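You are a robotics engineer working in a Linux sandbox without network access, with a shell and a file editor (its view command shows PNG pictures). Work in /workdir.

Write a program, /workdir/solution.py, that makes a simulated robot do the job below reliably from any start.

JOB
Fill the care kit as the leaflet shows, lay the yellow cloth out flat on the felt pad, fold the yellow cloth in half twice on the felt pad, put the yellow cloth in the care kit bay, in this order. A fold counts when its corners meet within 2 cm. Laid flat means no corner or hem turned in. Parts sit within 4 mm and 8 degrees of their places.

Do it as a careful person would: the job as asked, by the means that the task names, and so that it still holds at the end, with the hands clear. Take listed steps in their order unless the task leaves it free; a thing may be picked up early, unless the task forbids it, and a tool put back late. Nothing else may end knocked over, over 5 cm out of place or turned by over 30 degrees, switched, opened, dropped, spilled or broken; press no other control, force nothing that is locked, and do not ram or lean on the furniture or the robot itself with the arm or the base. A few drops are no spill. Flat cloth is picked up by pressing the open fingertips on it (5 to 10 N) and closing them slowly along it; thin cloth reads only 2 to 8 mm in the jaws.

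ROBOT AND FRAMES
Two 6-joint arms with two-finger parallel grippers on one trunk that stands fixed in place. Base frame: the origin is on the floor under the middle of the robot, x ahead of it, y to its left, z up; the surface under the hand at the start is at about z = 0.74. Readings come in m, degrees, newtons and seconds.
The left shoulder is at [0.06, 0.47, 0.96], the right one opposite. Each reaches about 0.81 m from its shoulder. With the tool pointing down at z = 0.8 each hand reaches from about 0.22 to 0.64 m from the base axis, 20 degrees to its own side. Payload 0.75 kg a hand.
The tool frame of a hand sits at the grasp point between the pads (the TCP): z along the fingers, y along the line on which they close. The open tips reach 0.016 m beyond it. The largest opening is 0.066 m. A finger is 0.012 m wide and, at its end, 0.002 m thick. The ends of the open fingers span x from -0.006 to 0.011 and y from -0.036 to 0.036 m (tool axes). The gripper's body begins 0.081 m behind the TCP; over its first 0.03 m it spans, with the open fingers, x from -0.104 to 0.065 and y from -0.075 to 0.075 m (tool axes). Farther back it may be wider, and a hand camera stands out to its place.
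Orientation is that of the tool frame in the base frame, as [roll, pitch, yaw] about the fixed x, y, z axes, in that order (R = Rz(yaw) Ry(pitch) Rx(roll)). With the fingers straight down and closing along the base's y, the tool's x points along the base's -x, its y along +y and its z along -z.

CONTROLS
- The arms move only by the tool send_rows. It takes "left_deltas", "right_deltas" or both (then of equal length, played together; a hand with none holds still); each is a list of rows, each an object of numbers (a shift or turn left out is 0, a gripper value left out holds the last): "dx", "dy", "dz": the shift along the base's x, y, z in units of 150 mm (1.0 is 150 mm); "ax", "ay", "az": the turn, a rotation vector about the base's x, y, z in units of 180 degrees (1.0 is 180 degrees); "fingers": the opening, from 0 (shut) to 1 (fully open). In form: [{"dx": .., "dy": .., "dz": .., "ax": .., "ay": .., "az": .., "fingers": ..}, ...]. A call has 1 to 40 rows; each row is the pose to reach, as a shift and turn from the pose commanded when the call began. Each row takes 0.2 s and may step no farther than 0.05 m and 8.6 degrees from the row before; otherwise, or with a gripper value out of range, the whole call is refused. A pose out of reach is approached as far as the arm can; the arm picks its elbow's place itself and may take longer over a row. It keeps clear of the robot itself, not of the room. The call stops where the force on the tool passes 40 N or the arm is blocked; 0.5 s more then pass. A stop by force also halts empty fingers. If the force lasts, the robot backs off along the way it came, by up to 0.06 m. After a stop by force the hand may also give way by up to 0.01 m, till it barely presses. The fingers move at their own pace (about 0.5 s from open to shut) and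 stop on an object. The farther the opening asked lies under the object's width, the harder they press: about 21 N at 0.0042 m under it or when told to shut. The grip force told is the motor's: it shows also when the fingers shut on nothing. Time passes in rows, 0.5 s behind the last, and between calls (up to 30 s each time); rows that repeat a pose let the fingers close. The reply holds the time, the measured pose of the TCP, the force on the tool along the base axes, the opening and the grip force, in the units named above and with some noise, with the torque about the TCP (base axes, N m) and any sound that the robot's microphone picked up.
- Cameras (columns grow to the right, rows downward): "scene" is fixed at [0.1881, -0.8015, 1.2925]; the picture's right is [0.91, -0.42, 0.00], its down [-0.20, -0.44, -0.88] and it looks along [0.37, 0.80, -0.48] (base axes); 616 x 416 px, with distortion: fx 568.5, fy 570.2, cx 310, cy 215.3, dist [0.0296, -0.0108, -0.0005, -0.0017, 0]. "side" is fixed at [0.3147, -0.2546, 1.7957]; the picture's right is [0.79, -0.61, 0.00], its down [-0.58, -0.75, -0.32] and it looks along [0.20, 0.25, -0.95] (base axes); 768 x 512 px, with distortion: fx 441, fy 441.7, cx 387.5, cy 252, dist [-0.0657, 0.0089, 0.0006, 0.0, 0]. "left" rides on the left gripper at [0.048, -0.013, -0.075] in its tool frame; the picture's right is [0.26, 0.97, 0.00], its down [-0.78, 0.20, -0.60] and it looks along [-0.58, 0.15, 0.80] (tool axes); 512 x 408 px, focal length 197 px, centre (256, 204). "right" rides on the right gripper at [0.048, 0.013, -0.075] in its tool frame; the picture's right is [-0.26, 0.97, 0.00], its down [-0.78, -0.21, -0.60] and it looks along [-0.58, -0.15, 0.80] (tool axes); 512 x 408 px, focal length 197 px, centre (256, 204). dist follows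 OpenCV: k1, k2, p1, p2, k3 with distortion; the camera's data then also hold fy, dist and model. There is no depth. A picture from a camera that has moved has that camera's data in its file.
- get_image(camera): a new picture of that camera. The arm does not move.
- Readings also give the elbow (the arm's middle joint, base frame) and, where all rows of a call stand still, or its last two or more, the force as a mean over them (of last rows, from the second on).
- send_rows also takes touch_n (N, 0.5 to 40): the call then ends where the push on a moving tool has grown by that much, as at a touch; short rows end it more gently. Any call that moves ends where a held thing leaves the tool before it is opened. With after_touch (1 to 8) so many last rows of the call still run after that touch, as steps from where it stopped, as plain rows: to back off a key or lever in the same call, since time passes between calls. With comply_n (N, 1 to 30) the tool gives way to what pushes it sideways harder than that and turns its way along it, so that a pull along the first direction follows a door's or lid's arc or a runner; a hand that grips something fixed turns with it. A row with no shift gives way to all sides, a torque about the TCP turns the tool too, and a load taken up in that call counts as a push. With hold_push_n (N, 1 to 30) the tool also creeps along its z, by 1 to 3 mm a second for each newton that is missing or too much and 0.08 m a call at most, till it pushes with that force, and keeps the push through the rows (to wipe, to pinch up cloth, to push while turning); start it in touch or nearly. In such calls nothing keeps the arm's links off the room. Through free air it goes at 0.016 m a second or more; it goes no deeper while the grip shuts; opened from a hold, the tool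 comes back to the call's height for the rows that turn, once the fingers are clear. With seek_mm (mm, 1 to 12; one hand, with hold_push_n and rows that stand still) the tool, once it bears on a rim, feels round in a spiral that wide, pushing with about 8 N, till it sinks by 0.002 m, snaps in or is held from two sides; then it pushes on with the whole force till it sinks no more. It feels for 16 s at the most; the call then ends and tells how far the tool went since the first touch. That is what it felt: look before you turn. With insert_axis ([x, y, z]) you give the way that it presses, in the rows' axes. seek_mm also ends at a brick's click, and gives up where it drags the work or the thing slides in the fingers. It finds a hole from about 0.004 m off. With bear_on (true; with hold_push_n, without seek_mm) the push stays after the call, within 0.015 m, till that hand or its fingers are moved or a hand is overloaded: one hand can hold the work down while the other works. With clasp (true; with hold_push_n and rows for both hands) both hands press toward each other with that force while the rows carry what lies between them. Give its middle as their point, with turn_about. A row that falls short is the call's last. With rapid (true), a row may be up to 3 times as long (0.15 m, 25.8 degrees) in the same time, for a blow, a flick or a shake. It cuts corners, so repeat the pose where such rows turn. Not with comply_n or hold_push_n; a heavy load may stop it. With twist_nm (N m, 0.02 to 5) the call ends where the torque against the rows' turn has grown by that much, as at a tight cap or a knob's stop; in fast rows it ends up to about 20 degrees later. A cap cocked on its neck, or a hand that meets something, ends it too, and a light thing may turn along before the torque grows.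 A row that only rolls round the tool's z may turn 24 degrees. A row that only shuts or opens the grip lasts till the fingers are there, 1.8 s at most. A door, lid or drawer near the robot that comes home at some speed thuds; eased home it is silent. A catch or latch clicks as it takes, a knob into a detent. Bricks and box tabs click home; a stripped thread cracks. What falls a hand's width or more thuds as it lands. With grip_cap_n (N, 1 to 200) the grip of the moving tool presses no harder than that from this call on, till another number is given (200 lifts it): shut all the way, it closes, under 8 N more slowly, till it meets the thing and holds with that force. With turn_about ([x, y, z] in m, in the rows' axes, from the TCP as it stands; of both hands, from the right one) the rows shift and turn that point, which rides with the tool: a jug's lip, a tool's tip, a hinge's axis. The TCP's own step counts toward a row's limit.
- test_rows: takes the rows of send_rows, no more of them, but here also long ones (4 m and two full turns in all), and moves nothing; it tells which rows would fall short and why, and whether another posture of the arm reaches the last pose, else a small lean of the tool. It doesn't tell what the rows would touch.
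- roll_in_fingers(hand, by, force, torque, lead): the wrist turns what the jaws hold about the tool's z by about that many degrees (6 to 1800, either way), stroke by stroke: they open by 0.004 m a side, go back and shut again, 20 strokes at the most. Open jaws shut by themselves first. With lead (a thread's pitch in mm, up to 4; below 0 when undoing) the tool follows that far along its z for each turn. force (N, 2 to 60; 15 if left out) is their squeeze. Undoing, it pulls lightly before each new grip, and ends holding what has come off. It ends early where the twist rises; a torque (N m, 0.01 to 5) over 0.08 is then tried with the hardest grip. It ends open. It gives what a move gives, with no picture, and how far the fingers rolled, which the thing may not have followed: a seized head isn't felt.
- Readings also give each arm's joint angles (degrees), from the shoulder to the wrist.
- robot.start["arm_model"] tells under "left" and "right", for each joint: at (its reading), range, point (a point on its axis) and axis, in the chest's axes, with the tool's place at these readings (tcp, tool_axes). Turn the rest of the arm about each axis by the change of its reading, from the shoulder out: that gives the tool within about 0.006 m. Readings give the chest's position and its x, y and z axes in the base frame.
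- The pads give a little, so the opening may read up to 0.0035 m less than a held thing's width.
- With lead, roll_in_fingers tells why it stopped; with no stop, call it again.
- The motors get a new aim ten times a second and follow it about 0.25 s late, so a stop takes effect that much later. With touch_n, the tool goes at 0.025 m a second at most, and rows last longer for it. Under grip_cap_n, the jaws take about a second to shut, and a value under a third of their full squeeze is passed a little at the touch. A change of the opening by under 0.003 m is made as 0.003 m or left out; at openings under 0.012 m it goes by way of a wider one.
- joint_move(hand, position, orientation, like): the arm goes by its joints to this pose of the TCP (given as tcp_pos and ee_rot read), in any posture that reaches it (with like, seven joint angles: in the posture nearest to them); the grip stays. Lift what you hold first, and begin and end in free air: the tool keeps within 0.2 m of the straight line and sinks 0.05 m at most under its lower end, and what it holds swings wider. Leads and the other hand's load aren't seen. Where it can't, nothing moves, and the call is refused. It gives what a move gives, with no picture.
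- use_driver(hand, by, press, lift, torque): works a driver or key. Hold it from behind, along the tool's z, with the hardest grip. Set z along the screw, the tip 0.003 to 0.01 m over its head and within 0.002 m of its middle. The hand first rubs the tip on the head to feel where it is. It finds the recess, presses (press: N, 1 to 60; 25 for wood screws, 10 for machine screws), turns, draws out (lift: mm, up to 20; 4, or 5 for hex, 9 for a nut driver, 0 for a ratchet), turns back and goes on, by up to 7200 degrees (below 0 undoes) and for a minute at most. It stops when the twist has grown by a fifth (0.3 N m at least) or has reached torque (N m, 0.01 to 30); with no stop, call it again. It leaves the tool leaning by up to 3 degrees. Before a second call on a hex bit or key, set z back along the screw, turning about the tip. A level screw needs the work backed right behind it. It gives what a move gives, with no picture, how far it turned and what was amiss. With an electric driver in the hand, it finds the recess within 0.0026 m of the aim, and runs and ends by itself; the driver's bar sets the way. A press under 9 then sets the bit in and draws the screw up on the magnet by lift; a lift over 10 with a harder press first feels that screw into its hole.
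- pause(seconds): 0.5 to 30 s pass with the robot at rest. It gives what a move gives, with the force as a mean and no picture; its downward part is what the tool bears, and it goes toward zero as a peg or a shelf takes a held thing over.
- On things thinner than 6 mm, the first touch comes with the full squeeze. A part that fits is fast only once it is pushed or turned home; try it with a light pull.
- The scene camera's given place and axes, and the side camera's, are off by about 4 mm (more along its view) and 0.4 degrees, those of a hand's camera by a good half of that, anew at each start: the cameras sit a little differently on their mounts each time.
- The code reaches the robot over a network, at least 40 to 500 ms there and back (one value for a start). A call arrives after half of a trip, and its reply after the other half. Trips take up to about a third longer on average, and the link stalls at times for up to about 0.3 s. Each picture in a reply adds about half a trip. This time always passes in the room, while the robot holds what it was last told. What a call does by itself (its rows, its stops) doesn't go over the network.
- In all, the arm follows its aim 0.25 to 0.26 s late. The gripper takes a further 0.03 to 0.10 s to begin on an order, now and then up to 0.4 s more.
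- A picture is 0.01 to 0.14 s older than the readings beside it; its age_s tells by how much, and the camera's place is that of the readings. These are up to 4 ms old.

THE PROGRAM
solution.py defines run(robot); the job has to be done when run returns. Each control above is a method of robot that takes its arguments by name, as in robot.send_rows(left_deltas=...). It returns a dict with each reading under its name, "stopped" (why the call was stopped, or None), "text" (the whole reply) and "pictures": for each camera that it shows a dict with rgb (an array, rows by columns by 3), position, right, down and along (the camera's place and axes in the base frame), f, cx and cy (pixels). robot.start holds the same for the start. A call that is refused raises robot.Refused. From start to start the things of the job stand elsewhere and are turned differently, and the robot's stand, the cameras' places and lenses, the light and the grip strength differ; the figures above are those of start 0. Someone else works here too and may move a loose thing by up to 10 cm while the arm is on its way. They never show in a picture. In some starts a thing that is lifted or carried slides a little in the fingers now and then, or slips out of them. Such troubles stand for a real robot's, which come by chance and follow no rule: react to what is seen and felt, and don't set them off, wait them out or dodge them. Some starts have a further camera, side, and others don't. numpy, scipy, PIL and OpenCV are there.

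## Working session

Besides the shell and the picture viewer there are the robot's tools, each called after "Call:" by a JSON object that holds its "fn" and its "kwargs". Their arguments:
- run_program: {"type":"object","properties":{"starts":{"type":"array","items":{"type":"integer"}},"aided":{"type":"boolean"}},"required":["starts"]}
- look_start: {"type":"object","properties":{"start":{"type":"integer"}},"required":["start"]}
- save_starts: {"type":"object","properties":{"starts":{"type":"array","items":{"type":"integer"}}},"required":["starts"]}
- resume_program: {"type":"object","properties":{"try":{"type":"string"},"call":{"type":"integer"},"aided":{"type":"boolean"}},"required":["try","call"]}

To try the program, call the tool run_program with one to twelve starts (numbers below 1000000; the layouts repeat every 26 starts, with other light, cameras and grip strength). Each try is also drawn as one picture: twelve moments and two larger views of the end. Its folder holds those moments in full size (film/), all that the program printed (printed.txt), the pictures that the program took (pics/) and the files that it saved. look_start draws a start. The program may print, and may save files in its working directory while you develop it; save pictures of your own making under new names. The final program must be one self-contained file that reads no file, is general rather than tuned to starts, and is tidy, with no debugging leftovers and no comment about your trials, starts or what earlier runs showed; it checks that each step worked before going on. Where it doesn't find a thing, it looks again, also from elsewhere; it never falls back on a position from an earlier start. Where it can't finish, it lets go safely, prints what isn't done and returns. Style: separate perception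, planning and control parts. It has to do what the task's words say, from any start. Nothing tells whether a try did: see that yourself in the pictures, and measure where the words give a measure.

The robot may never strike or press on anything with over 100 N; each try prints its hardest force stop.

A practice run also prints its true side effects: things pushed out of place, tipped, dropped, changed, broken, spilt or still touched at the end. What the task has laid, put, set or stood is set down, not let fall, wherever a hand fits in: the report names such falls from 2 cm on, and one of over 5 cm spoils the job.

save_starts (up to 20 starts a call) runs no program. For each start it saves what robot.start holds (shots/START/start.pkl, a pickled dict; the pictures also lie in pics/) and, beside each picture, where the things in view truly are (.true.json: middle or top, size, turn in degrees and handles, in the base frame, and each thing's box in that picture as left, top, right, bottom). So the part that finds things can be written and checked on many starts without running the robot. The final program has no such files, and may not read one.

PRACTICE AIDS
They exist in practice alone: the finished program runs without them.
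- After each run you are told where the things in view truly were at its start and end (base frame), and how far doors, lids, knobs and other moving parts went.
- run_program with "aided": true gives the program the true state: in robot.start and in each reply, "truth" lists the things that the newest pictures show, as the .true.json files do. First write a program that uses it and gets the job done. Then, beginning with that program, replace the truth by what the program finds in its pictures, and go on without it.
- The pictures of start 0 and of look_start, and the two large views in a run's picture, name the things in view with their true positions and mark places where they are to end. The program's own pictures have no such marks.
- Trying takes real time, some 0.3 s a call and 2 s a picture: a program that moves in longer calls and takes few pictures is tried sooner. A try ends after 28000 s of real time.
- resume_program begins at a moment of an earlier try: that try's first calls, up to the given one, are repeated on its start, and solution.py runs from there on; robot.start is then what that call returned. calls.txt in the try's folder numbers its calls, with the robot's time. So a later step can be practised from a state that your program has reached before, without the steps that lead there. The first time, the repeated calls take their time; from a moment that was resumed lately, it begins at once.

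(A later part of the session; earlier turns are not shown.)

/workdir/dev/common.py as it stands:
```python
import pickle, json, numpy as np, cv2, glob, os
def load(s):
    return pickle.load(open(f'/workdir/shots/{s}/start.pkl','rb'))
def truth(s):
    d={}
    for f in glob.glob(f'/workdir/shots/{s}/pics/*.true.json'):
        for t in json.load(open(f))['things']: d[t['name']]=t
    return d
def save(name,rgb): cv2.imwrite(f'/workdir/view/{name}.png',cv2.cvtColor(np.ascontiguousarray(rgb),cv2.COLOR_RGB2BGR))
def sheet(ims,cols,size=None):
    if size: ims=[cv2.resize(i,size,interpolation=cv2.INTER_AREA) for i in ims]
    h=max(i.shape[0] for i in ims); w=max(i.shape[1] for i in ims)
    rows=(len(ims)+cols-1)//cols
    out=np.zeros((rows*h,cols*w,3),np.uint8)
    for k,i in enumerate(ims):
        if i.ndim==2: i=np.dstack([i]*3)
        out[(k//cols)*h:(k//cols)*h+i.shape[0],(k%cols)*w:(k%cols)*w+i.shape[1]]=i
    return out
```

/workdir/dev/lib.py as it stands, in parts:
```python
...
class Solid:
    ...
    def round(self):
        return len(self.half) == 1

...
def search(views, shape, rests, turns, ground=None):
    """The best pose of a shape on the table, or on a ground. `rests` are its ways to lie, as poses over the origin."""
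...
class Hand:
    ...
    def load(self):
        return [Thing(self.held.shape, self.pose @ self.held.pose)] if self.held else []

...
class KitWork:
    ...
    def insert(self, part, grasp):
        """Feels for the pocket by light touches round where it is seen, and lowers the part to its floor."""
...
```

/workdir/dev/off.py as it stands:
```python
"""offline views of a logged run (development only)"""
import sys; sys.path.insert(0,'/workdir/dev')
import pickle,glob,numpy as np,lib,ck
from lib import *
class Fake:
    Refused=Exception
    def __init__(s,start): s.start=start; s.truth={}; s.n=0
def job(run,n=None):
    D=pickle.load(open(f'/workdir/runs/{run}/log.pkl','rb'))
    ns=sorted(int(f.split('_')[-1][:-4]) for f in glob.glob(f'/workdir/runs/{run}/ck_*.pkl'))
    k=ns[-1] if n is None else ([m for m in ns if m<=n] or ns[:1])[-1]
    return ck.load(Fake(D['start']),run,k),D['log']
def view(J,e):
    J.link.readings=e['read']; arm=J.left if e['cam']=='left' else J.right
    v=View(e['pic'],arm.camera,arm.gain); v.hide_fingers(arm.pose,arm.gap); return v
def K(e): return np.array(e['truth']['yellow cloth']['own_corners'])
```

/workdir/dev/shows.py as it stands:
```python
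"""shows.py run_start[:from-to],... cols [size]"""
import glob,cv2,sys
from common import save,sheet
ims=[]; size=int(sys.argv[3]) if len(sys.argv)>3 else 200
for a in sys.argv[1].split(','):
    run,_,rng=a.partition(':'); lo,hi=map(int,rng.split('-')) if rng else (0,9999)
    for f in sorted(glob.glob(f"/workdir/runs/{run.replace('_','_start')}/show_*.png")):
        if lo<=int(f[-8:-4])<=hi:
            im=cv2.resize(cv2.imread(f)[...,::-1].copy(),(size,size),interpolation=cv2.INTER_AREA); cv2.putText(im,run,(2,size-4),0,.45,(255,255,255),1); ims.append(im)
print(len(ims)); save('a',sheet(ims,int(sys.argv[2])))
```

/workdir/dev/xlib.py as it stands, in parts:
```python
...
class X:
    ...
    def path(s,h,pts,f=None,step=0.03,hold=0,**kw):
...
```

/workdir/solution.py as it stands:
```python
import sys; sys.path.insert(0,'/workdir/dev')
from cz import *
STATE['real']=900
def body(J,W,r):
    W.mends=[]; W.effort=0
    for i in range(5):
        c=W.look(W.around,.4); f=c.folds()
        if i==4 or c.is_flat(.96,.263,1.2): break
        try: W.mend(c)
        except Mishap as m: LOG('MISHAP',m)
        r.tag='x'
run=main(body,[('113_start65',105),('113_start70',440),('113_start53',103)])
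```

```bash
cd /workdir/runs; for s in 83 85; do echo == $s; awk '/ stow$/{f=1} f' 136_start$s/log.txt | grep -v "reg \|^lane\|^ck " | head -14 | cut -c1-330; grep -B2 -m1 " stow$" 136_start$s/log.txt | cut -c1-400; done; cd ../dev; grep -n "TRAY\|BAY\|FELT" src/b_models.py | head -20; cat raw.py | head -30
```

```text
== 83
[238] t=438 stow
  stow left [[-0.0, 0.321, 0.027], [0.0, 0.189, 0.018], [0.0, 0.189, 0.006]]
  choose 0.0 [[34.0, 50.0, 70.0, -5.0, 66.0, 41.0]]
  felt 2.6 3.9
  scoop left [ 0.6 12.2] [ 0.1 -6.6  2.5] gap 0.0085
  lifted 0.0078 [0, 0, 0, 0, 0, 0, 0, 1, 1, 1, 1, 1]
  snap [[477.0, 263.0, 783.0], [379.0, -471.0, 983.0]] [[404, 312, 762], [402, 319, 744], [404, 321, 751], [403, 319, 759]] 0.0078 0.0161
shape 0.254 [147. 146.] [131, 138, 140, 147] 0.93 [0.6, 0.7, 0.4, 0.4] [[15, -124], [145, -109], [142, 3], [2, -4]] (0.26, [[0, 0, 0], [1, 26, -19], [0, 16, -12], [0, 13, -3]], [9, 12, 13, 20, 21, 32])
[259] t=472 stow
  stow right [[0.005, 0.205, 0.027], [0.0, 0.14, 0.035], [0.0, 0.1, 0.045], [0.0, 0.02, 0.04], [-0.0, -0.028, 0.025], [-0.0, -0.028, 0.013]]
  choose 14.5 [[59.0, 67.0, 49.0, -43.0, 27.0, 68.0]]
  felt 1.9 3.9
  scoop right [-0.1 11.5] [ 9.1 -4.1  6.1] gap 0.0076
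MISHAP a pose is out of reach
ck 235
shape 0.256 [144. 143.] [140, 142, 138, 142] 0.97 [0.5, 0.6, 0.7, 0.4] [[2, -130], [141, -119], [133, 23], [4, -2]] (0.26, [[0, 0, 0], [-9, 14, -11], [-6, 14, -4], [-7, 11, 5]], [8, 10, 14, 16, 16, 20])
[238] t=438 stow
== 85
[522] t=800 stow
  stow left [[0.051, 0.333, 0.027], [0.0, 0.189, 0.018], [0.0, 0.189, 0.006]]
  choose 0.0 [[38.0, 58.0, 54.0, -5.0, 75.0, 44.0]]
  felt 4.0 3.9
  scoop left [ 2.  13.6] [-1.7 -6.1  2.2] gap 0.0084
  lifted 0.0029 [0, 0, 0, 0, 0, 0, 0, 0, 0, 0, 1, 1]
  snap [[488.0, 212.0, 785.0], [379.0, -470.0, 983.0]] [[409, 272, 749], [412, 272, 744], [399, 259, 756], [416, 266, 751]] 0.0029 0.0165
shape 0.272 [152. 152.] [139, 140, 136, 153] 0.92 [0.3, 0.8, 0.9, 0.4] [[3, -123], [119, -146], [134, -7], [3, -3]] (0.27, [[0, 0, 0], [2, 1, -6], [-16, -31, 2], [6, -16, 3]], [6, 17, 20, 27, 35, 38])
[542] t=831 stow
  stow right [[0.011, 0.2, 0.027], [-0.0, 0.14, 0.035], [0.0, 0.1, 0.045], [-0.0, 0.02, 0.04], [0.0, -0.028, 0.025], [0.0, -0.028, 0.013]]
  choose 0.8 [[55.0, 65.0, 42.0, -13.0, 58.0, 66.0]]
  felt 2.7 3.9
  scoop right [ 0.7 12.3] [ 3.4 -0.5  5.1] gap 0.0033
MISHAP a pose is out of reach
ck 519
shape 0.257 [145. 143.] [142, 143, 137, 140] 0.97 [0.5, 0.7, 0.5, 0.6] [[15, -131], [142, -122], [127, 21], [1, -5]] (0.26, [[0, 0, 0], [2, 3, -6], [-2, -10, 2], [13, -8, 0]], [7, 10, 15, 15, 16, 17])
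[522] t=800 stow
205:TRAY_HEIGHT = 0.026
206:BAY = Solid("wood", 0.006, TRAY_HEIGHT, (0.088, 0.088), (-0.054, 0.0))
210:    return Solid("wood", TRAY_HEIGHT - depth, TRAY_HEIGHT, half, (u, v))
249:    body, darker = Solid("wood", 0, TRAY_HEIGHT, (0.150, 0.096)), (-0.5, -0.4, -0.1)
250:    lines = [Outline.of_lines(body.rim(TRAY_HEIGHT), 0.004, (1, 0, -0.3)),
251:             Outline.of_lines(BAY.rim(TRAY_HEIGHT), 0.004, darker)]
253:        lines.append(Outline.of_lines(part.pocket.rim(TRAY_HEIGHT), 0.0015, darker))
256:            lines.append(Outline.of_lines(swatch.rim(TRAY_HEIGHT), 0.002, part.swatch))
265:TRAY = _tray()
271:SHAPES = {"tray": TRAY, "pad": PAD, "leaflet": LEAFLET, "stick block": STICK_BLOCK} | {part.name: part.shape for part in PARTS}
273:FELT = TABLE + PAD.height
"""raw pictures by call number or tag: raw.py run sel,sel cols [width]"""
import sys; from common import *
runs=sorted(glob.glob('/workdir/runs/*'))[-1:] if sys.argv[1]=='last' else sum([sorted(glob.glob(f"/workdir/runs/{r}"+("" if "start" in r else "*"))) for r in sys.argv[1].split(',')],[])
w=int(sys.argv[4]) if len(sys.argv)>4 else 400; ims=[]
for r in runs:
  for e in pickle.load(open(r+'/log.pkl','rb'))['log']:
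    if str(e['n']) in sys.argv[2].split(',') or e['tag'] in sys.argv[2].split(','):
        im=e['pic']['rgb']
        if os.environ.get('CROP'): im=eval('im['+os.environ['CROP']+']')
        im=cv2.resize(im,(w,w*im.shape[0]//im.shape[1]),interpolation=cv2.INTER_AREA); cv2.putText(im,f"{os.path.basename(r).replace('start','')} {e['n']} {e['cam']} {e['tag']}",(4,14),0,.45,(255,0,0),1); ims.append(im)
h=max(i.shape[0] for i in ims); ims=[np.pad(i,((0,h-i.shape[0]),(0,0),(0,0))) for i in ims]
b=sheet(ims,int(sys.argv[3]))
if os.environ.get('ADD'):
    a=cv2.imread('/workdir/view/a.png')[...,::-1]; b=np.vstack([np.pad(i,((0,0),(0,max(a.shape[1],b.shape[1])-i.shape[1]),(0,0))) for i in (a,b)])
save('a',b)
```

```bash
cd /workdir/dev; PYTHONPATH=.:$PYTHONPATH python shows.py 136_83:230-257,136_85:518-545 4 400; ls ../runs/136_start83/pics | tail -30 | tr '\n' ' '
```

```text
3
501_right.json 501_right.png 504_right.json 504_right.png 507_right.json 507_right.png 510_right.json 510_right.png 513_right.json 513_right.png 516_right.json 516_right.png 519_right.json 519_right.png 522_right.json 522_right.png 526_right.json 526_right.png 529_right.json 529_right.png 532_right.json 532_right.png 535_right.json 535_right.png 538_right.json 538_right.png 541_right.json 541_right.png 543_scene.json 543_scene.png 
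```

View /workdir/view/a.png

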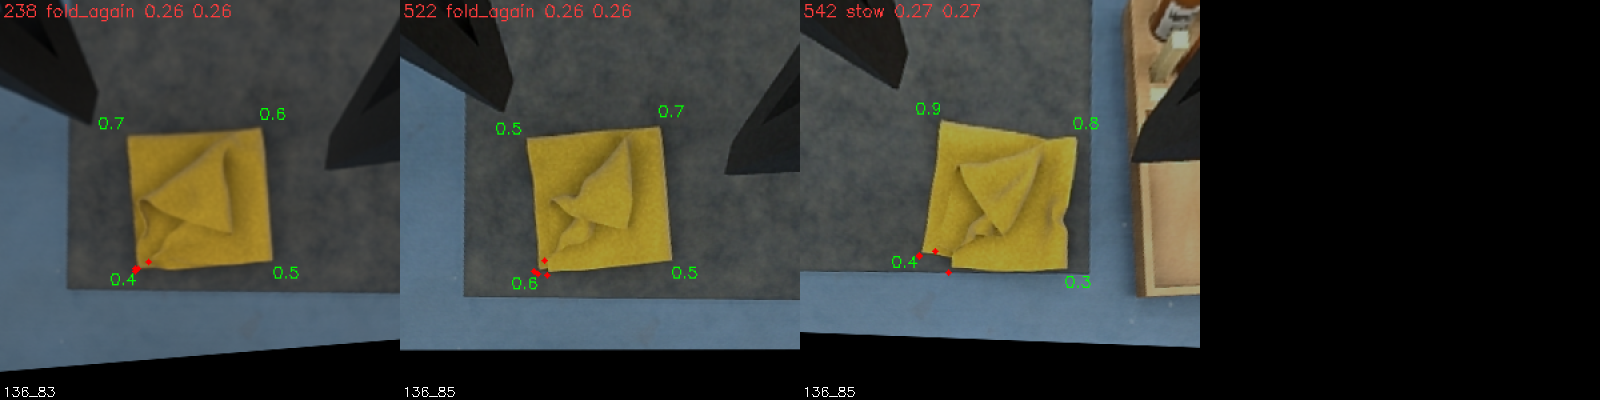

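```bash
cd /workdir/runs; for d in $(grep -l "fold_again" */log.txt | sed 's/\/log.txt//'); do echo -n "$d: "; grep "^shape 0.[23]" $d/log.txt | sed -E 's/.*shape ([0-9.]+).*(\[[0-9, ]+\])\)$/\1 \2/' | head -2 | tr '\n' ' '; echo; done | cut -c1-140 | tail -60; cat ../dev/shows.py
```

```text
081_start0: 
082_start0: 
083_start1: 0.208 [40, 89, 98, 149, 181, 181] 0.357 [8, 40, 40, 172, 174, 194] 
083_start2: 0.205 [40, 89, 98, 149, 181, 181] 0.257 [10, 17, 26, 30, 31, 40] 
093_start4: 0.208 [40, 89, 98, 149, 181, 181] 0.298 [75, 102, 160, 194, 246, 254] 
099_start2: 0.263 [6, 7, 7, 9, 9, 10] 
104_start0: 0.246 [7, 11, 13, 112, 122, 125] 
108_start0: 0.236 [5, 9, 14, 36, 39, 42] 
110_start0: 0.271 [9, 10, 19, 22, 25, 26] 
113_start53: 0.202 [40, 89, 98, 149, 181, 181] 0.351 [24, 38, 40, 154, 179, 190] 
113_start57: 0.204 [40, 89, 98, 149, 181, 181] 0.246 [10, 13, 13, 13, 14, 15] 
113_start58: 0.206 [40, 89, 98, 149, 181, 181] 0.343 [6, 8, 10, 171, 175, 177] 
113_start65: 0.209 [40, 89, 98, 149, 181, 181] 0.333 [17, 28, 41, 157, 180, 195] 
113_start73: 0.204 [40, 89, 98, 149, 181, 181] 0.327 [26, 37, 42, 196, 220, 224] 
114_start65: 0.35 [21, 24, 38, 189, 205, 218] 
115_start65: 0.342 [3, 12, 15, 188, 189, 191] 0.245 [28, 40, 64, 91, 129, 155] 
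120_start65: 0.335 [10, 16, 16, 168, 176, 183] 
132_start65: 0.267 [2, 17, 17, 19, 22, 23] 
136_start79: 0.206 [40, 89, 98, 149, 181, 181] 0.265 [11, 18, 29, 91, 106, 113] 
136_start80: 0.202 [40, 89, 98, 149, 181, 181] 
136_start83: 0.206 [40, 89, 98, 149, 181, 181] 0.256 [8, 10, 14, 16, 16, 20] 
136_start85: 0.203 [40, 89, 98, 149, 181, 181] 0.257 [7, 10, 15, 15, 16, 17] 
"""shows.py run_start[:from-to],... cols [size]"""
import glob,cv2,sys
from common import save,sheet
ims=[]; size=int(sys.argv[3]) if len(sys.argv)>3 else 200
for a in sys.argv[1].split(','):
    run,_,rng=a.partition(':'); lo,hi=map(int,rng.split('-')) if rng else (0,9999)
    for f in sorted(glob.glob(f"/workdir/runs/{run.replace('_','_start')}/show_*.png")):
        if lo<=int(f[-8:-4])<=hi:
            im=cv2.resize(cv2.imread(f)[...,::-1].copy(),(size,size),interpolation=cv2.INTER_AREA); cv2.putText(im,run,(2,size-4),0,.45,(255,255,255),1); ims.append(im)
print(len(ims)); save('a',sheet(ims,int(sys.argv[2])))
```

```bash
cd /workdir/dev; cat > /tmp/p.py <<'E'
import glob,cv2,sys,re,os
sys.path.insert(0,'/workdir/dev')
from common import save,sheet
ims=[]
for d in sorted(glob.glob('/workdir/runs/*')):
    n=int(os.path.basename(d)[:3])
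    if not (80<=n<=133) or not os.path.exists(d+'/log.txt'): continue
    L=open(d+'/log.txt').read()
    fs=sorted(glob.glob(d+'/show_*.png'))
    if not fs: continue
    if re.search(r'^shape 0\.2[3-9]',L,re.M) and (n not in(113,) or d.endswith('57')):
        f=fs[-1]
        if d.endswith('113_start57'):
            k=int(re.search(r'\[(\d+)\] t=\d+ stow',L)[1]); f=d+f'/show_{k:04d}.png'
        im=cv2.resize(cv2.imread(f)[...,::-1].copy(),(260,260)); cv2.putText(im,os.path.basename(d),(2,255),0,.45,(255,255,255),1); ims.append(im)
save('a',sheet(ims,6)); print(len(ims))
E
python /tmp/p.py; ls -d ../runs/0[89]* ../runs/1* | xargs -n1 basename | tr '\n' ' '
```

```text
32
080_start0 081_start0 082_start0 083_start1 083_start13 083_start2 083_start5 083_start6 083_start9 084_start0 085_start0 086_start0 087_start0 088_start0 089_start0 090_start0 091_start0 092_start5 093_start0 093_start1 093_start12 093_start13 093_start2 093_start4 093_start6 093_start8 094_start5 095_start5 096_start0 096_start1 096_start10 096_start11 096_start12 096_start14 096_start15 096_start2 096_start4 096_start6 096_start7 096_start8 097_start2 098_start2 099_start2 100_start0 100_start1 100_start10 100_start13 100_start16 100_start2 100_start3 100_start4 100_start5 100_start6 100_start8 100_start9 101_start0 101_start1 101_start10 101_start13 101_start16 101_start2 101_start3 101_start4 101_start5 101_start6 101_start8 101_start9 102_start0 102_start1 102_start10 102_start13 102_start16 102_start2 102_start3 102_start4 102_start5 102_start6 102_start8 102_start9 103_start0 104_start0 105_start0 106_start0 107_start0 108_start0 109_start0 110_start0 111_start28 111_start29 111_start32 111_start34 111_start35 111_start36 111_start39 111_start47 111_start48 111_start49 112_start41 112_start44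 113_start52 113_start53 113_start54 113_start56 113_start57 113_start58 113_start60 113_start62 113_start65 113_start68 113_start70 113_start73 114_start65 115_start65 116_start65 117_start65 118_start65 119_start65 120_start65 121_start65 122_start65 123_start65 124_start65 125_start65 126_start65 127_start65 128_start65 129_start65 130_start65 131_start65 132_start65 133_start65 134_start65 135_start65 136_start55 136_start61 136_start78 136_start79 136_start80 136_start82 136_start83 136_start85 136_start88 136_start89 136_start90 136_start92 137_start65 
```

View /workdir/view/a.png

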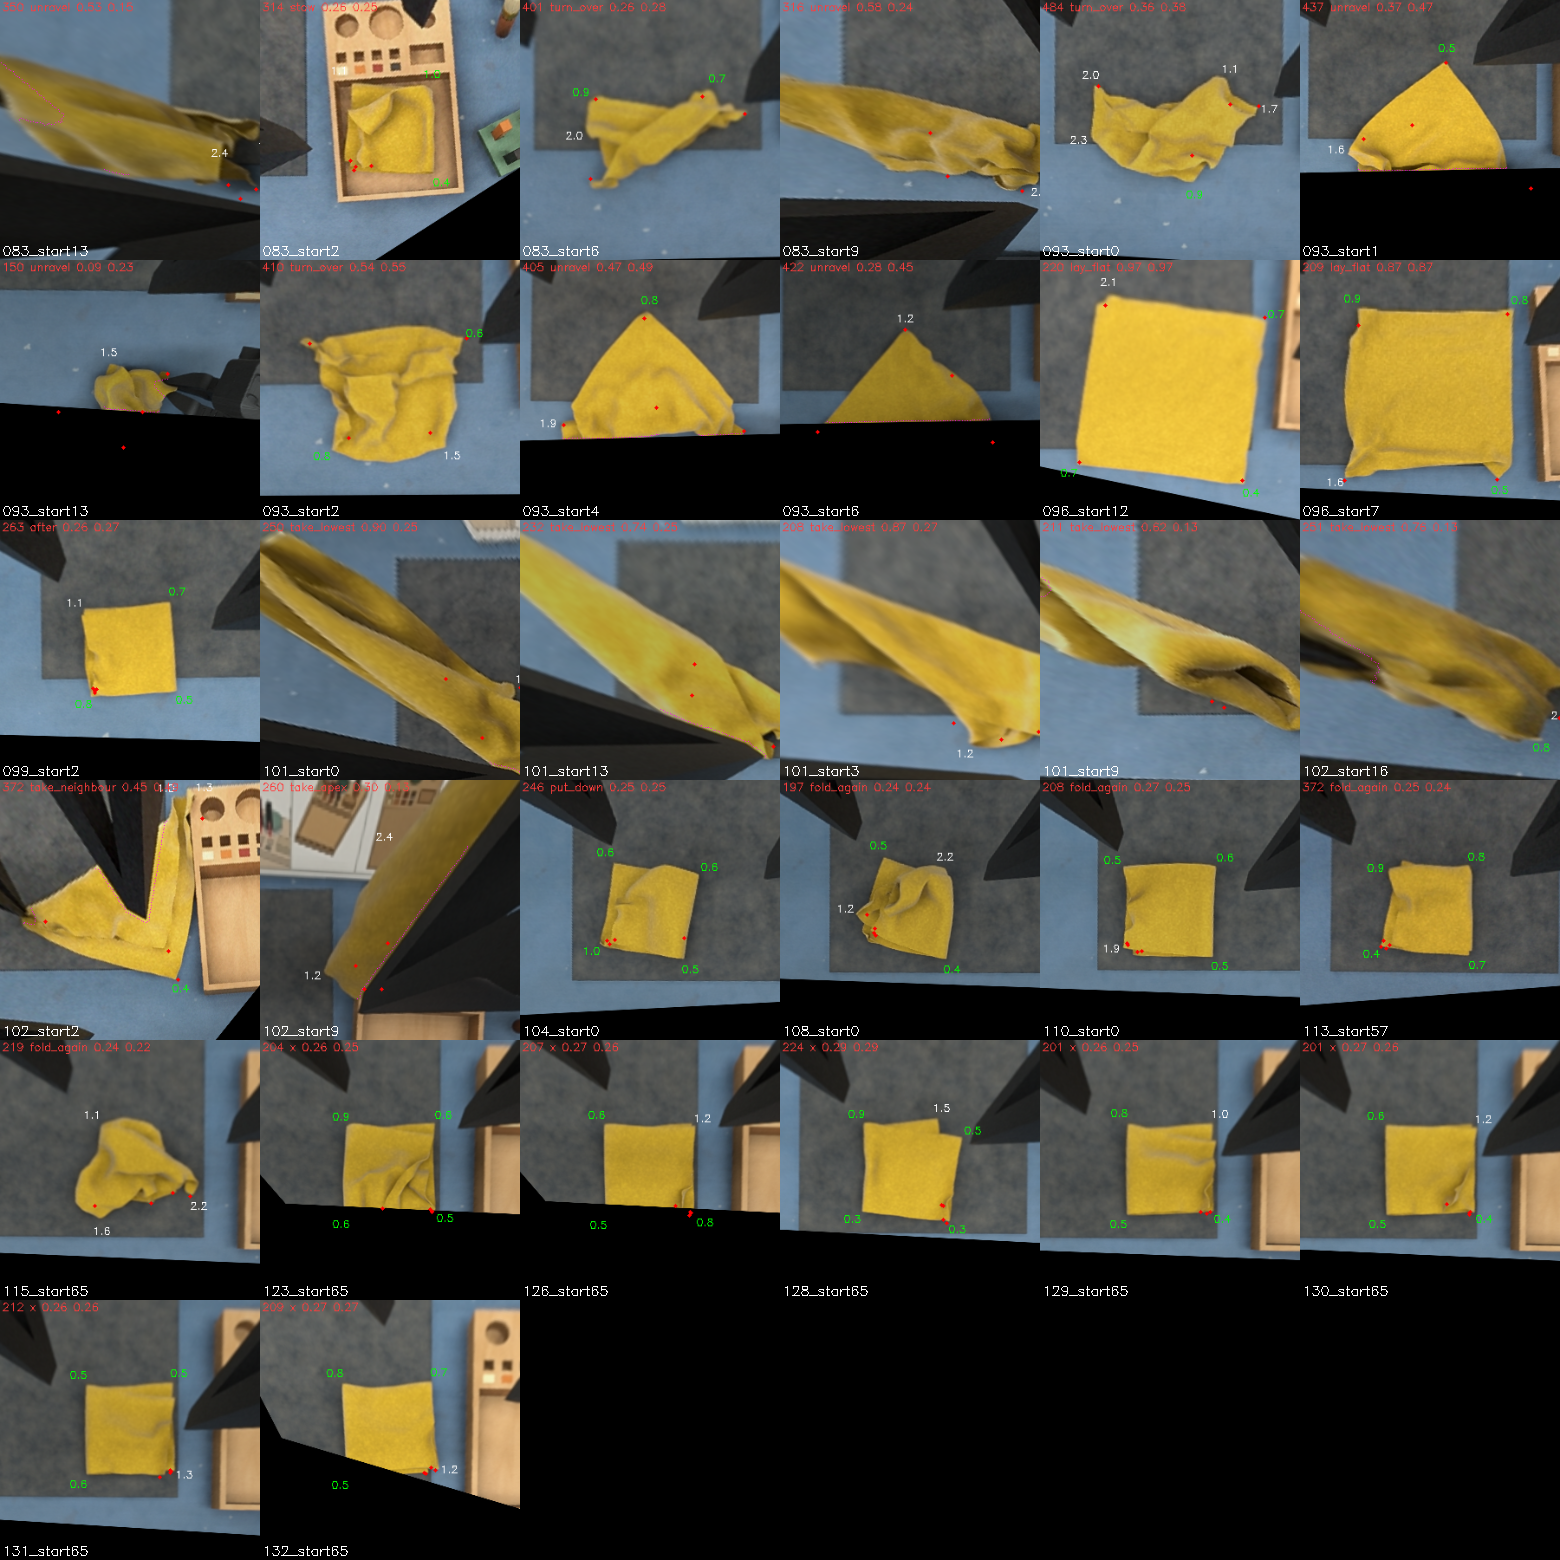

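```bash
cd /workdir/runs; awk '/ fold_again$/{f=1} f' 136_start83/log.txt | grep -v "reg \|^lane\|^ck " | head -12 | cut -c1-250; echo; grep -v "reg \|^lane\|^ck " 132_start65/log.txt | cut -c1-250; cd ../dev; python - <<'E'
import pickle
for r,a,b in (('136_start83',196,240),('132_start65',0,999),('136_start85',480,523)):
    L=pickle.load(open(f'/workdir/runs/{r}/log.pkl','rb'))['log']
    print(r,[(e['n'],e['cam'],e['tag']) for e in L if a<=e['n']<=b])
E
ls m_*.py | tr '\n' ' '
```

```text
[205] t=384 fold_again
  choose 0.0 [[47.0, 60.0, 48.0, -3.0, 74.0, 51.0]]
  felt 1.9 2.0
  scoop left [0.9 6.7] [0.6 3.6 1.1] gap 0.0083
  lifted 0.0083 [0, 0, 0, 0, 0, 0, 0, 0, 0, 0, 0, 0]
  snap [[442.0, 123.0, 784.0], [380.0, -470.0, 982.0]] [[425, 119, 798], [404, 323, 744], [404, 320, 751], [420, 117, 802]] 0.0083 0.0161
  choose 0.0 [[26.0, 32.0, 103.0, -0.0, 45.0, 30.0]]
  pic [429.0, 358.0, 805.0] [[415, 303, 761], [404, 323, 744], [406, 321, 752], [408, 318, 763]] 0.0405
  choose 0.1 [[27.0, 35.0, 100.0, 2.0, 47.0, 54.0]]
  pic [421.0, 292.0, 748.0] [[417, 307, 758], [404, 323, 744], [407, 323, 751], [407, 320, 761]] 0.0628
shape 0.256 [144. 143.] [140, 142, 138, 142] 0.97 [0.5, 0.6, 0.7, 0.4] [[2, -130], [141, -119], [133, 23], [4, -2]] (0.26, [[0, 0, 0], [-9, 14, -11], [-6, 14, -4], [-7, 11, 5]], [8, 10, 14, 16, 16, 20])
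[238] t=438 stow

shape 0.513 [146. 293.] [141, 296, 136, 280] 0.94 [0.6, 0.6, 0.9, 1.2] [[1, -6], [134, -11], [140, 17], [6, -1]] (0.51, [[0, 0, 0], [-11, 275, 0], [-18, 260, 6], [8, 7, 17]], [18, 20, 255, 261, 269, 275])
[176] t=343 fold_again
  choose 0.0 [[22.0, 40.0, 89.0, 5.0, 49.0, 21.0]]
  felt 1.7 2.0
  scoop left [0.7 6.5] [2.8 2.1 1.6] gap 0.0027
  lifted 0.0027 [0, 0, 0, 0, 0, 0, 0, 0, 0, 0, 0, 0]
  snap [[496.0, 235.0, 785.0], [380.0, -472.0, 982.0]] [[476, 39, 744], [472, 244, 784], [469, 232, 809], [484, 46, 761]] 0.0027 0.0143
  choose 1.9 [[55.0, 65.0, 43.0, -29.0, 58.0, 69.0]]
  pic [503.0, 7.0, 803.0] [[475, 38, 744], [481, 34, 770], [474, 28, 755], [474, 37, 745]] 0.0398
  choose 0.5 [[48.0, 63.0, 45.0, -14.0, 63.0, 56.0]]
  pic [502.0, 68.0, 750.0] [[475, 38, 744], [482, 30, 760], [476, 24, 752], [474, 36, 746]] 0.0621
  pic [505.0, 63.0, 797.0] [[475, 38, 744], [484, 27, 762], [479, 20, 747], [474, 36, 745]] 0.0619
shape 0.267 [151. 148.] [135, 144, 151, 147] 0.94 [1.2, 0.7, 0.8, 0.5] [[9, -5], [139, -1], [145, 132], [-6, 122]] (0.27, [[0, 0, 0], [9, -11, 18], [4, -18, 3], [-1, -2, 1]], [2, 17, 17, 19, 22, 23])
136_start83 [(196, 'left', 'snap'), (202, 'left', 'lower_hem'), (205, 'left', 'lower_hem'), (208, 'left', 'fold_again'), (216, 'left', 'fold_again'), (217, 'scene', 'snap'), (225, 'left', 'snap'), (228, 'left', 'fold_again'), (233, 'left', 'snap'), (238, 'left', 'fold_again')]
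132_start65 [(174, 'left', ''), (176, 'left', ''), (179, 'left', 'fold_again'), (187, 'left', 'fold_again'), (188, 'scene', 'snap'), (194, 'left', 'snap'), (197, 'left', 'fold_again'), (201, 'left', 'snap'), (204, 'left', 'snap'), (207, 'left', 'x'), (209, 'left', 'x')]
136_start85 [(481, 'left', 'snap'), (487, 'left', 'lower_hem'), (490, 'left', 'lower_hem'), (493, 'left', 'fold_again'), (501, 'left', 'fold_again'), (502, 'scene', 'snap'), (510, 'left', 'snap'), (513, 'left', 'fold_again'), (517, 'left', 'snap'), (522, 'left', 'fold_again')]
m_all.py m_c0.py m_c1.py m_c2.py m_c3.py m_d1.py m_d2.py m_d3.py m_d4.py m_fill.py m_r.py m_s.py m_settle.py m_survey.py m_x.py 
```

```bash
cd /workdir/dev; cat > /tmp/q.py <<'E'
import sys; sys.path.insert(0,'/workdir/dev')
from common import *
ims=[]
for r,ns in (('136_start83',(205,216,217,225)),('132_start65',(176,187,188,194)),('136_start85',(490,501,502,510))):
    L={e['n']:e for e in pickle.load(open(f'/workdir/runs/{r}/log.pkl','rb'))['log']}
    for n in ns:
        e=L[n]; im=e['pic']['rgb']
        if e['cam']=='scene': im=im[60:330,130:470]
        im=cv2.resize(im,(440,350),interpolation=cv2.INTER_AREA); cv2.putText(im,f'{r} {n}',(4,14),0,.5,(255,0,0),1); ims.append(im)
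save('a',sheet(ims,4))
E
python /tmp/q.py
```

```text
(no output)
```

View /workdir/view/a.png

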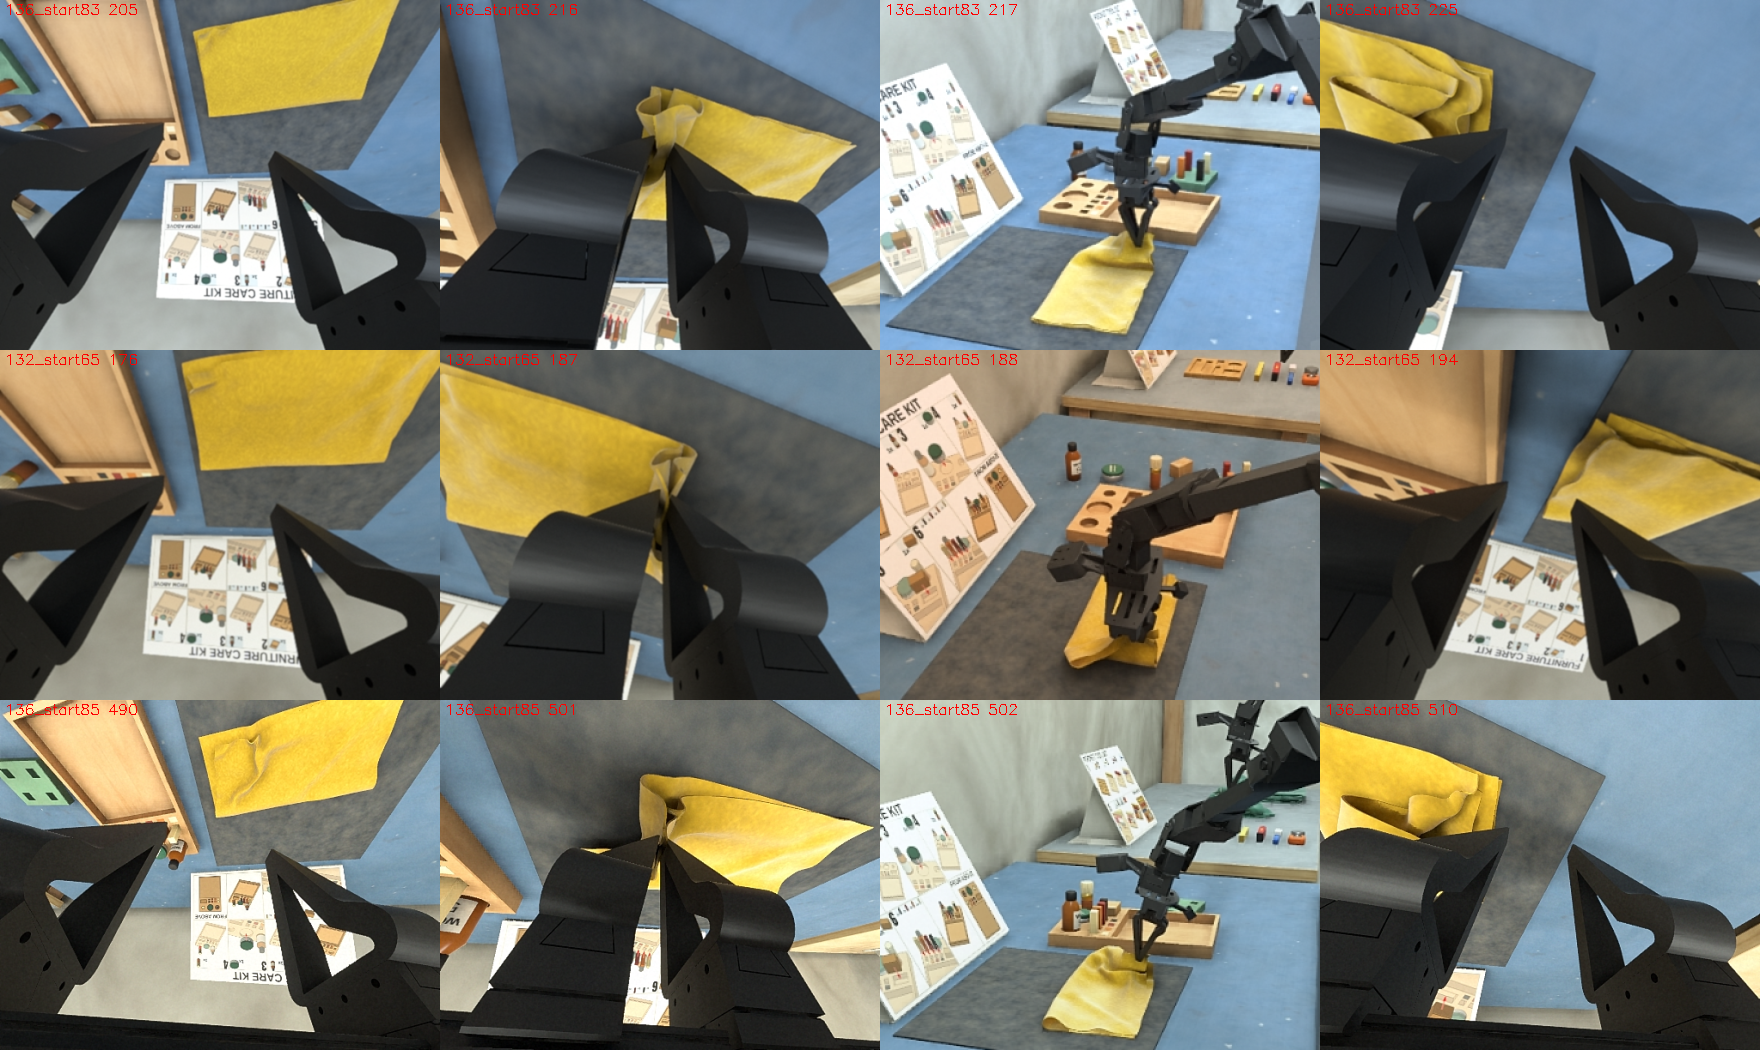

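```bash
cd /workdir/runs; ls 123_start65 | head -20 | tr '\n' ' '; for n in 110_start0 113_start57 121_start65 122_start65 123_start65 124_start65 125_start65 126_start65 127_start65 128_start65 129_start65 130_start65 131_start65; do echo "-- $n"; awk '/ fold_again$/{f=1} f' $n/log.txt | grep "scoop\|snap\|^shape\|MISHAP" | head -3 | sed -E 's/^shape ([0-9.]+).*\(0.[0-9]+, (.*)\)$/shape \1 \2/' | cut -c1-170; done; cd ../dev; cat t51.py | head -30; ls /workdir/shots/0
```

```text
calls.txt ck_205.pkl film film.png log.pkl log.txt pics printed.txt show_0176.png show_0204.png solution.py -- 110_start0
  scoop left 3 [-1.8  2.3  1.7] gap 0.0028
  snap [[451.0, 329.0, 756.0], [380.0, -470.0, 982.0]] [[431, 335, 786], [407, 339, 754], [408, 332, 748], [422, 335, 773]] 0.0024 0.014
shape 0.271 [[0, 0, 0], [-11, -15, -3], [-9, -22, -8], [3, 1, -10]], [9, 10, 19, 22, 25, 26]
-- 113_start57
  scoop left 2 [-0.4 -0.3  2.9] gap 0.0077
  snap [[475.0, 278.0, 754.0], [380.0, -470.0, 982.0]] [[435, 298, 769], [435, 310, 776], [422, 305, 751], [434, 309, 753]] 0.0026 0.0144
shape 0.246 [[0, 0, 0], [-3, 15, 2], [-5, 6, -7], [7, 11, -5]], [10, 13, 13, 13, 14, 15]
-- 121_start65
-- 122_start65
-- 123_start65
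-- 124_start65
-- 125_start65
-- 126_start65
-- 127_start65
-- 128_start65
-- 129_start65
-- 130_start65
-- 131_start65
from off import *
lib.LOG=lambda *a:None
READY=Lay([(BITES[1], 0.005)], (0, 0), (0, 0), lib._across(0, 0.28), {}, turns=[0])
for run in ['102_start0','102_start1','102_start10','102_start13','102_start16','102_start2','102_start3','102_start9']:
    J,L=job(run); J.link.readings=L[-1]['read']; W=ClothWork(J); S=J.scene
    for a in J.arms: a.kin.limits[0,1]=78*DEG
    for p in PARTS: S.put(p.name,S.things['tray'].pose@p.seat)
    goal=READY.lane(S,W.arms,W.arms,.2,W.on_pad())
    def cost(pose):
        sp={J.right:pose@nip([.021,-.098,0],0),J.left:pose@nip([.021,.098,0],0)}
        return round(side_by_side({a:scoop_options(a.kin,s,S.others('pad'),1.4*DEG,[-90]) for a,s in sp.items()})[0],1)
    lane=HALF.lane(S,W.arms,W.arms,.196,W.on_pad(.01,.01))
    print(run,W.on_pad().p.round(3),'goal',goal.p.round(3),cost(goal),[cost(W.on_pad(x,y)) for x,y in ((0,0),(.02,0),(0,.02),(.02,.02),(.04,.04))],'half',lane.p.round(3),round(lane.yaw/DEG))
pics
start.pkl
```

```bash
cd /workdir/runs; for n in 099_start2 110_start0 113_start57 123_start65 125_start65 126_start65 128_start65 130_start65 132_start65; do echo "-- $n: $(wc -l < $n/solution.py)"; grep -v "^import\|^from\|^run=\|^STATE" $n/solution.py | head -14 | cut -c1-220; done | head -70; cd ../dev; python - <<'E'
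import json,glob,numpy as np
for s in range(26):
    T={}
    for f in glob.glob(f'/workdir/shots/{s}/pics/*.true.json'):
        d=json.load(open(f)); d=d if isinstance(d,list) else d.get('things',d)
        for t in d: T[t['name']]=t
    p=[t for n,t in T.items() if 'pad' in n][0]; t=T['care kit tray']
    y=np.radians(t['yaw']+90); b=np.array(t['centre'][:2])-.054*np.array([np.cos(y),np.sin(y)])*np.sign(np.cos(y))
    end=b+[0,-.028]; sc=np.array([max(b[0],p['centre'][0]-.09),p['centre'][1]-.185+.05])
    print(s,np.round(p['centre'][:2],3),'bay',b.round(3),round(t['yaw']+90,1),'left',round(np.linalg.norm(end-[.06,.47]),3),'right',round(np.linalg.norm(sc-[.06,-.47]),3))
E
```

```text
-- 099_start2: 8
def body(J,W,r):
    W.hands.grips.clear(); W.stage=1
    cloth_loop(J,W,r,1)
    r.tag='after'; c=W.look(W.around,.36); c.folds()
    close(J,W,r,'after',c.middle,.2)
-- 110_start0: 11
def snap():
    r=STATE['r']; t=r.tag; r.tag='snap'; r.get_image(camera='scene'); r.tag=t; LOG('  snap',[(tip_of(a.pose)*1000).round().tolist() for a in STATE['J'].arms],(corners()*1000).round().astype(int).tolist(),r.last['left_fin
lib.SNAP=snap
def body(J,W,r):
    STATE['J']=J; W.stage=0; W.fold_once(W.look(W.around,.4)); ck.save(J,r); 
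    c=W.look(W.around,.3)
    if c.folds()==1:
        W.fold_again(c); W.look(W.around,.3).folds()
-- 113_start57: 17
FULL=(52,54,60,70,73)
def body(J,W,r):
    K=J.K=KitWork(J); full=START in FULL
    J.survey() if full else quick_survey(J)
    LOG('survey done',r.last['clock'],r.n)
    try:
        if full: K.fill(); cz.parts_report(); LOG('FILLED',J.clock,[p.name for p in K.missing])
        W.finish()
        if full: K.fill()
        for a in J.arms: J.park(a)
    finally:
        print('missing',full and [p.name for p in K.missing],'stage',W.stage,W.stowed); r.get_image(camera='scene'); cz.parts_report()
-- 123_start65: 13
def body(J,W,r):
    c=W.look(W.around,.3); c.folds()
    rect=c.rectangle(); c.rectangle=lambda: rect[::-1]
    start, stops = arch(c, W.scene)
    W.hands.scoop(c, {J.left: start}, 2); r.tag='x'
    W.hands.carry([{J.left: s} for s in stops[:3]]); r.get_image(camera='left')
    W.hands.carry([{J.left: s} for s in stops[3:-1]]); r.get_image(camera='left')
    W.hands.leave({J.left: stops[-1]},.045); r.get_image(camera='left')
    c=W.look(W.around,.25); c.folds()
-- 125_start65: 24
def comb(H,arm,spot,end,h=.011,gap=.04,stroke=.05):
    way=heading_vector(spot.yaw); outer=end.copy(); outer[2]=FELT+h
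    R=H.choose({arm:(nip(outer+way*(stroke+gap/2),spot.yaw),)},scoop_options,0,(90 if arm.pose.R[:,1]@way*0 else -90,90))[arm][1].R
    print(R.round(2),arm.pose.R.round(2))
    at=lambda g,t,s=0: scoop_pose(Pose(rot_z(spot.yaw),outer+way*(g+s)),R,g,t*DEG)
    arm.glide(at(arm.gap,-20),pace=.012); arm.settle(at(arm.gap,-20),TIPS,.0015,2); lib.PIC(arm)
    gaps=np.linspace(arm.gap,gap,6)[1:]
    P=[arm.posture_for(at(g,t),arm.posture) for g,t in zip(gaps,(-10,-3,2,4,4))]
    perform({arm:arm.script(P)},[*gaps,gap,gap]); lib.PIC(arm)
    arm.glide(at(gap,4,stroke/2),pace=.008); lib.PIC(arm)
    arm.glide(at(gap,4,stroke),pace=.008); lib.PIC(arm)
    arm.glide(arm.pose.raised(.04)); H.grips.clear(); lib.PIC(arm)
def body(J,W,r):
    c=W.look(W.around,.3); c.folds(); H=W.hands; arm=J.left
-- 126_start65: 24
def comb(H,arm,spot,end,h=.011,gap=.04,stroke=.05):
    way=heading_vector(spot.yaw); outer=end.copy(); outer[2]=FELT+h
    P,C=scoop_options(arm.kin,nip(outer+way*(stroke+gap/2),spot.yaw),[],0); Rs=arm.kin.chain(P)[2]
    R=Rs[np.argmin(C+1e3*(Rs[:,:,1]@arm.pose.R[:,1]<0))]; LOG(R.round(2).tolist())
    at=lambda g,t,s=0: scoop_pose(Pose(rot_z(spot.yaw),outer+way*(g+s)),R,g,t*DEG)
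    arm.glide(at(arm.gap,-20),pace=.012); arm.settle(at(arm.gap,-20),TIPS,.0015,2); lib.PIC(arm)
    gaps=np.linspace(arm.gap,gap,6)[1:]
    P=[arm.posture_for(at(g,t),arm.posture) for g,t in zip(gaps,(-10,-3,2,4,4))]
    perform({arm:arm.script(P)},[*gaps,gap,gap]); lib.PIC(arm)
    arm.glide(at(gap,4,stroke/2),pace=.008); lib.PIC(arm)
    arm.glide(at(gap,4,stroke),pace=.008); lib.PIC(arm)
    arm.glide(arm.pose.raised(.04)); H.grips.clear(); lib.PIC(arm)
def body(J,W,r):
    c=W.look(W.around,.3); c.folds(); H=W.hands; arm=J.left
-- 128_start65: 30
def comb(H,arm,spot,end,h=.011,gap=.04,stroke=.055):Traceback (most recent call last):
  File "<stdin>", line 9, in <module>
KeyError: 'centre'
```

```bash
cd /workdir/runs; for n in 125_start65 126_start65 128_start65 129_start65 130_start65 132_start65; do echo "-- $n"; grep -A14 "^def body" $n/solution.py | grep -i "arch\|path\|stops=" | cut -c1-260; done; python - <<'E'
import json,glob
d=json.load(open('/workdir/shots/0/pics/'+[f for f in __import__('os').listdir('/workdir/shots/0/pics') if 'scene.true' in f][0]))
d=d if isinstance(d,list) else d.get('things',d)
print([t for t in d if 'pad' in t['name'] or 'tray' in t['name']])
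E
```

```text
-- 125_start65
    start, stops = arch(c, W.scene, .3)
-- 126_start65
    start, stops = arch(c, W.scene, .3)
-- 128_start65
    start, stops = arch(c, W.scene, .3)
-- 129_start65
    start, stops = arch(c, W.scene, .3)
-- 130_start65
    start, stops = arch(c, W.scene, .3)
-- 132_start65
[{'name': 'care kit tray', 'centre': [0.501, -0.112, 0.753], 'size': [0.192, 0.3, 0.026], 'yaw': -95.0, 'tilt': 0, 'foot_top_z': [0.74, 0.766], 'box': [207, 229, 422, 345]}, {'name': 'felt pad', 'top': [0.555, 0.215, 0.743], 'size': [0.37, 0.35], 'yaw': -90.0}]
```

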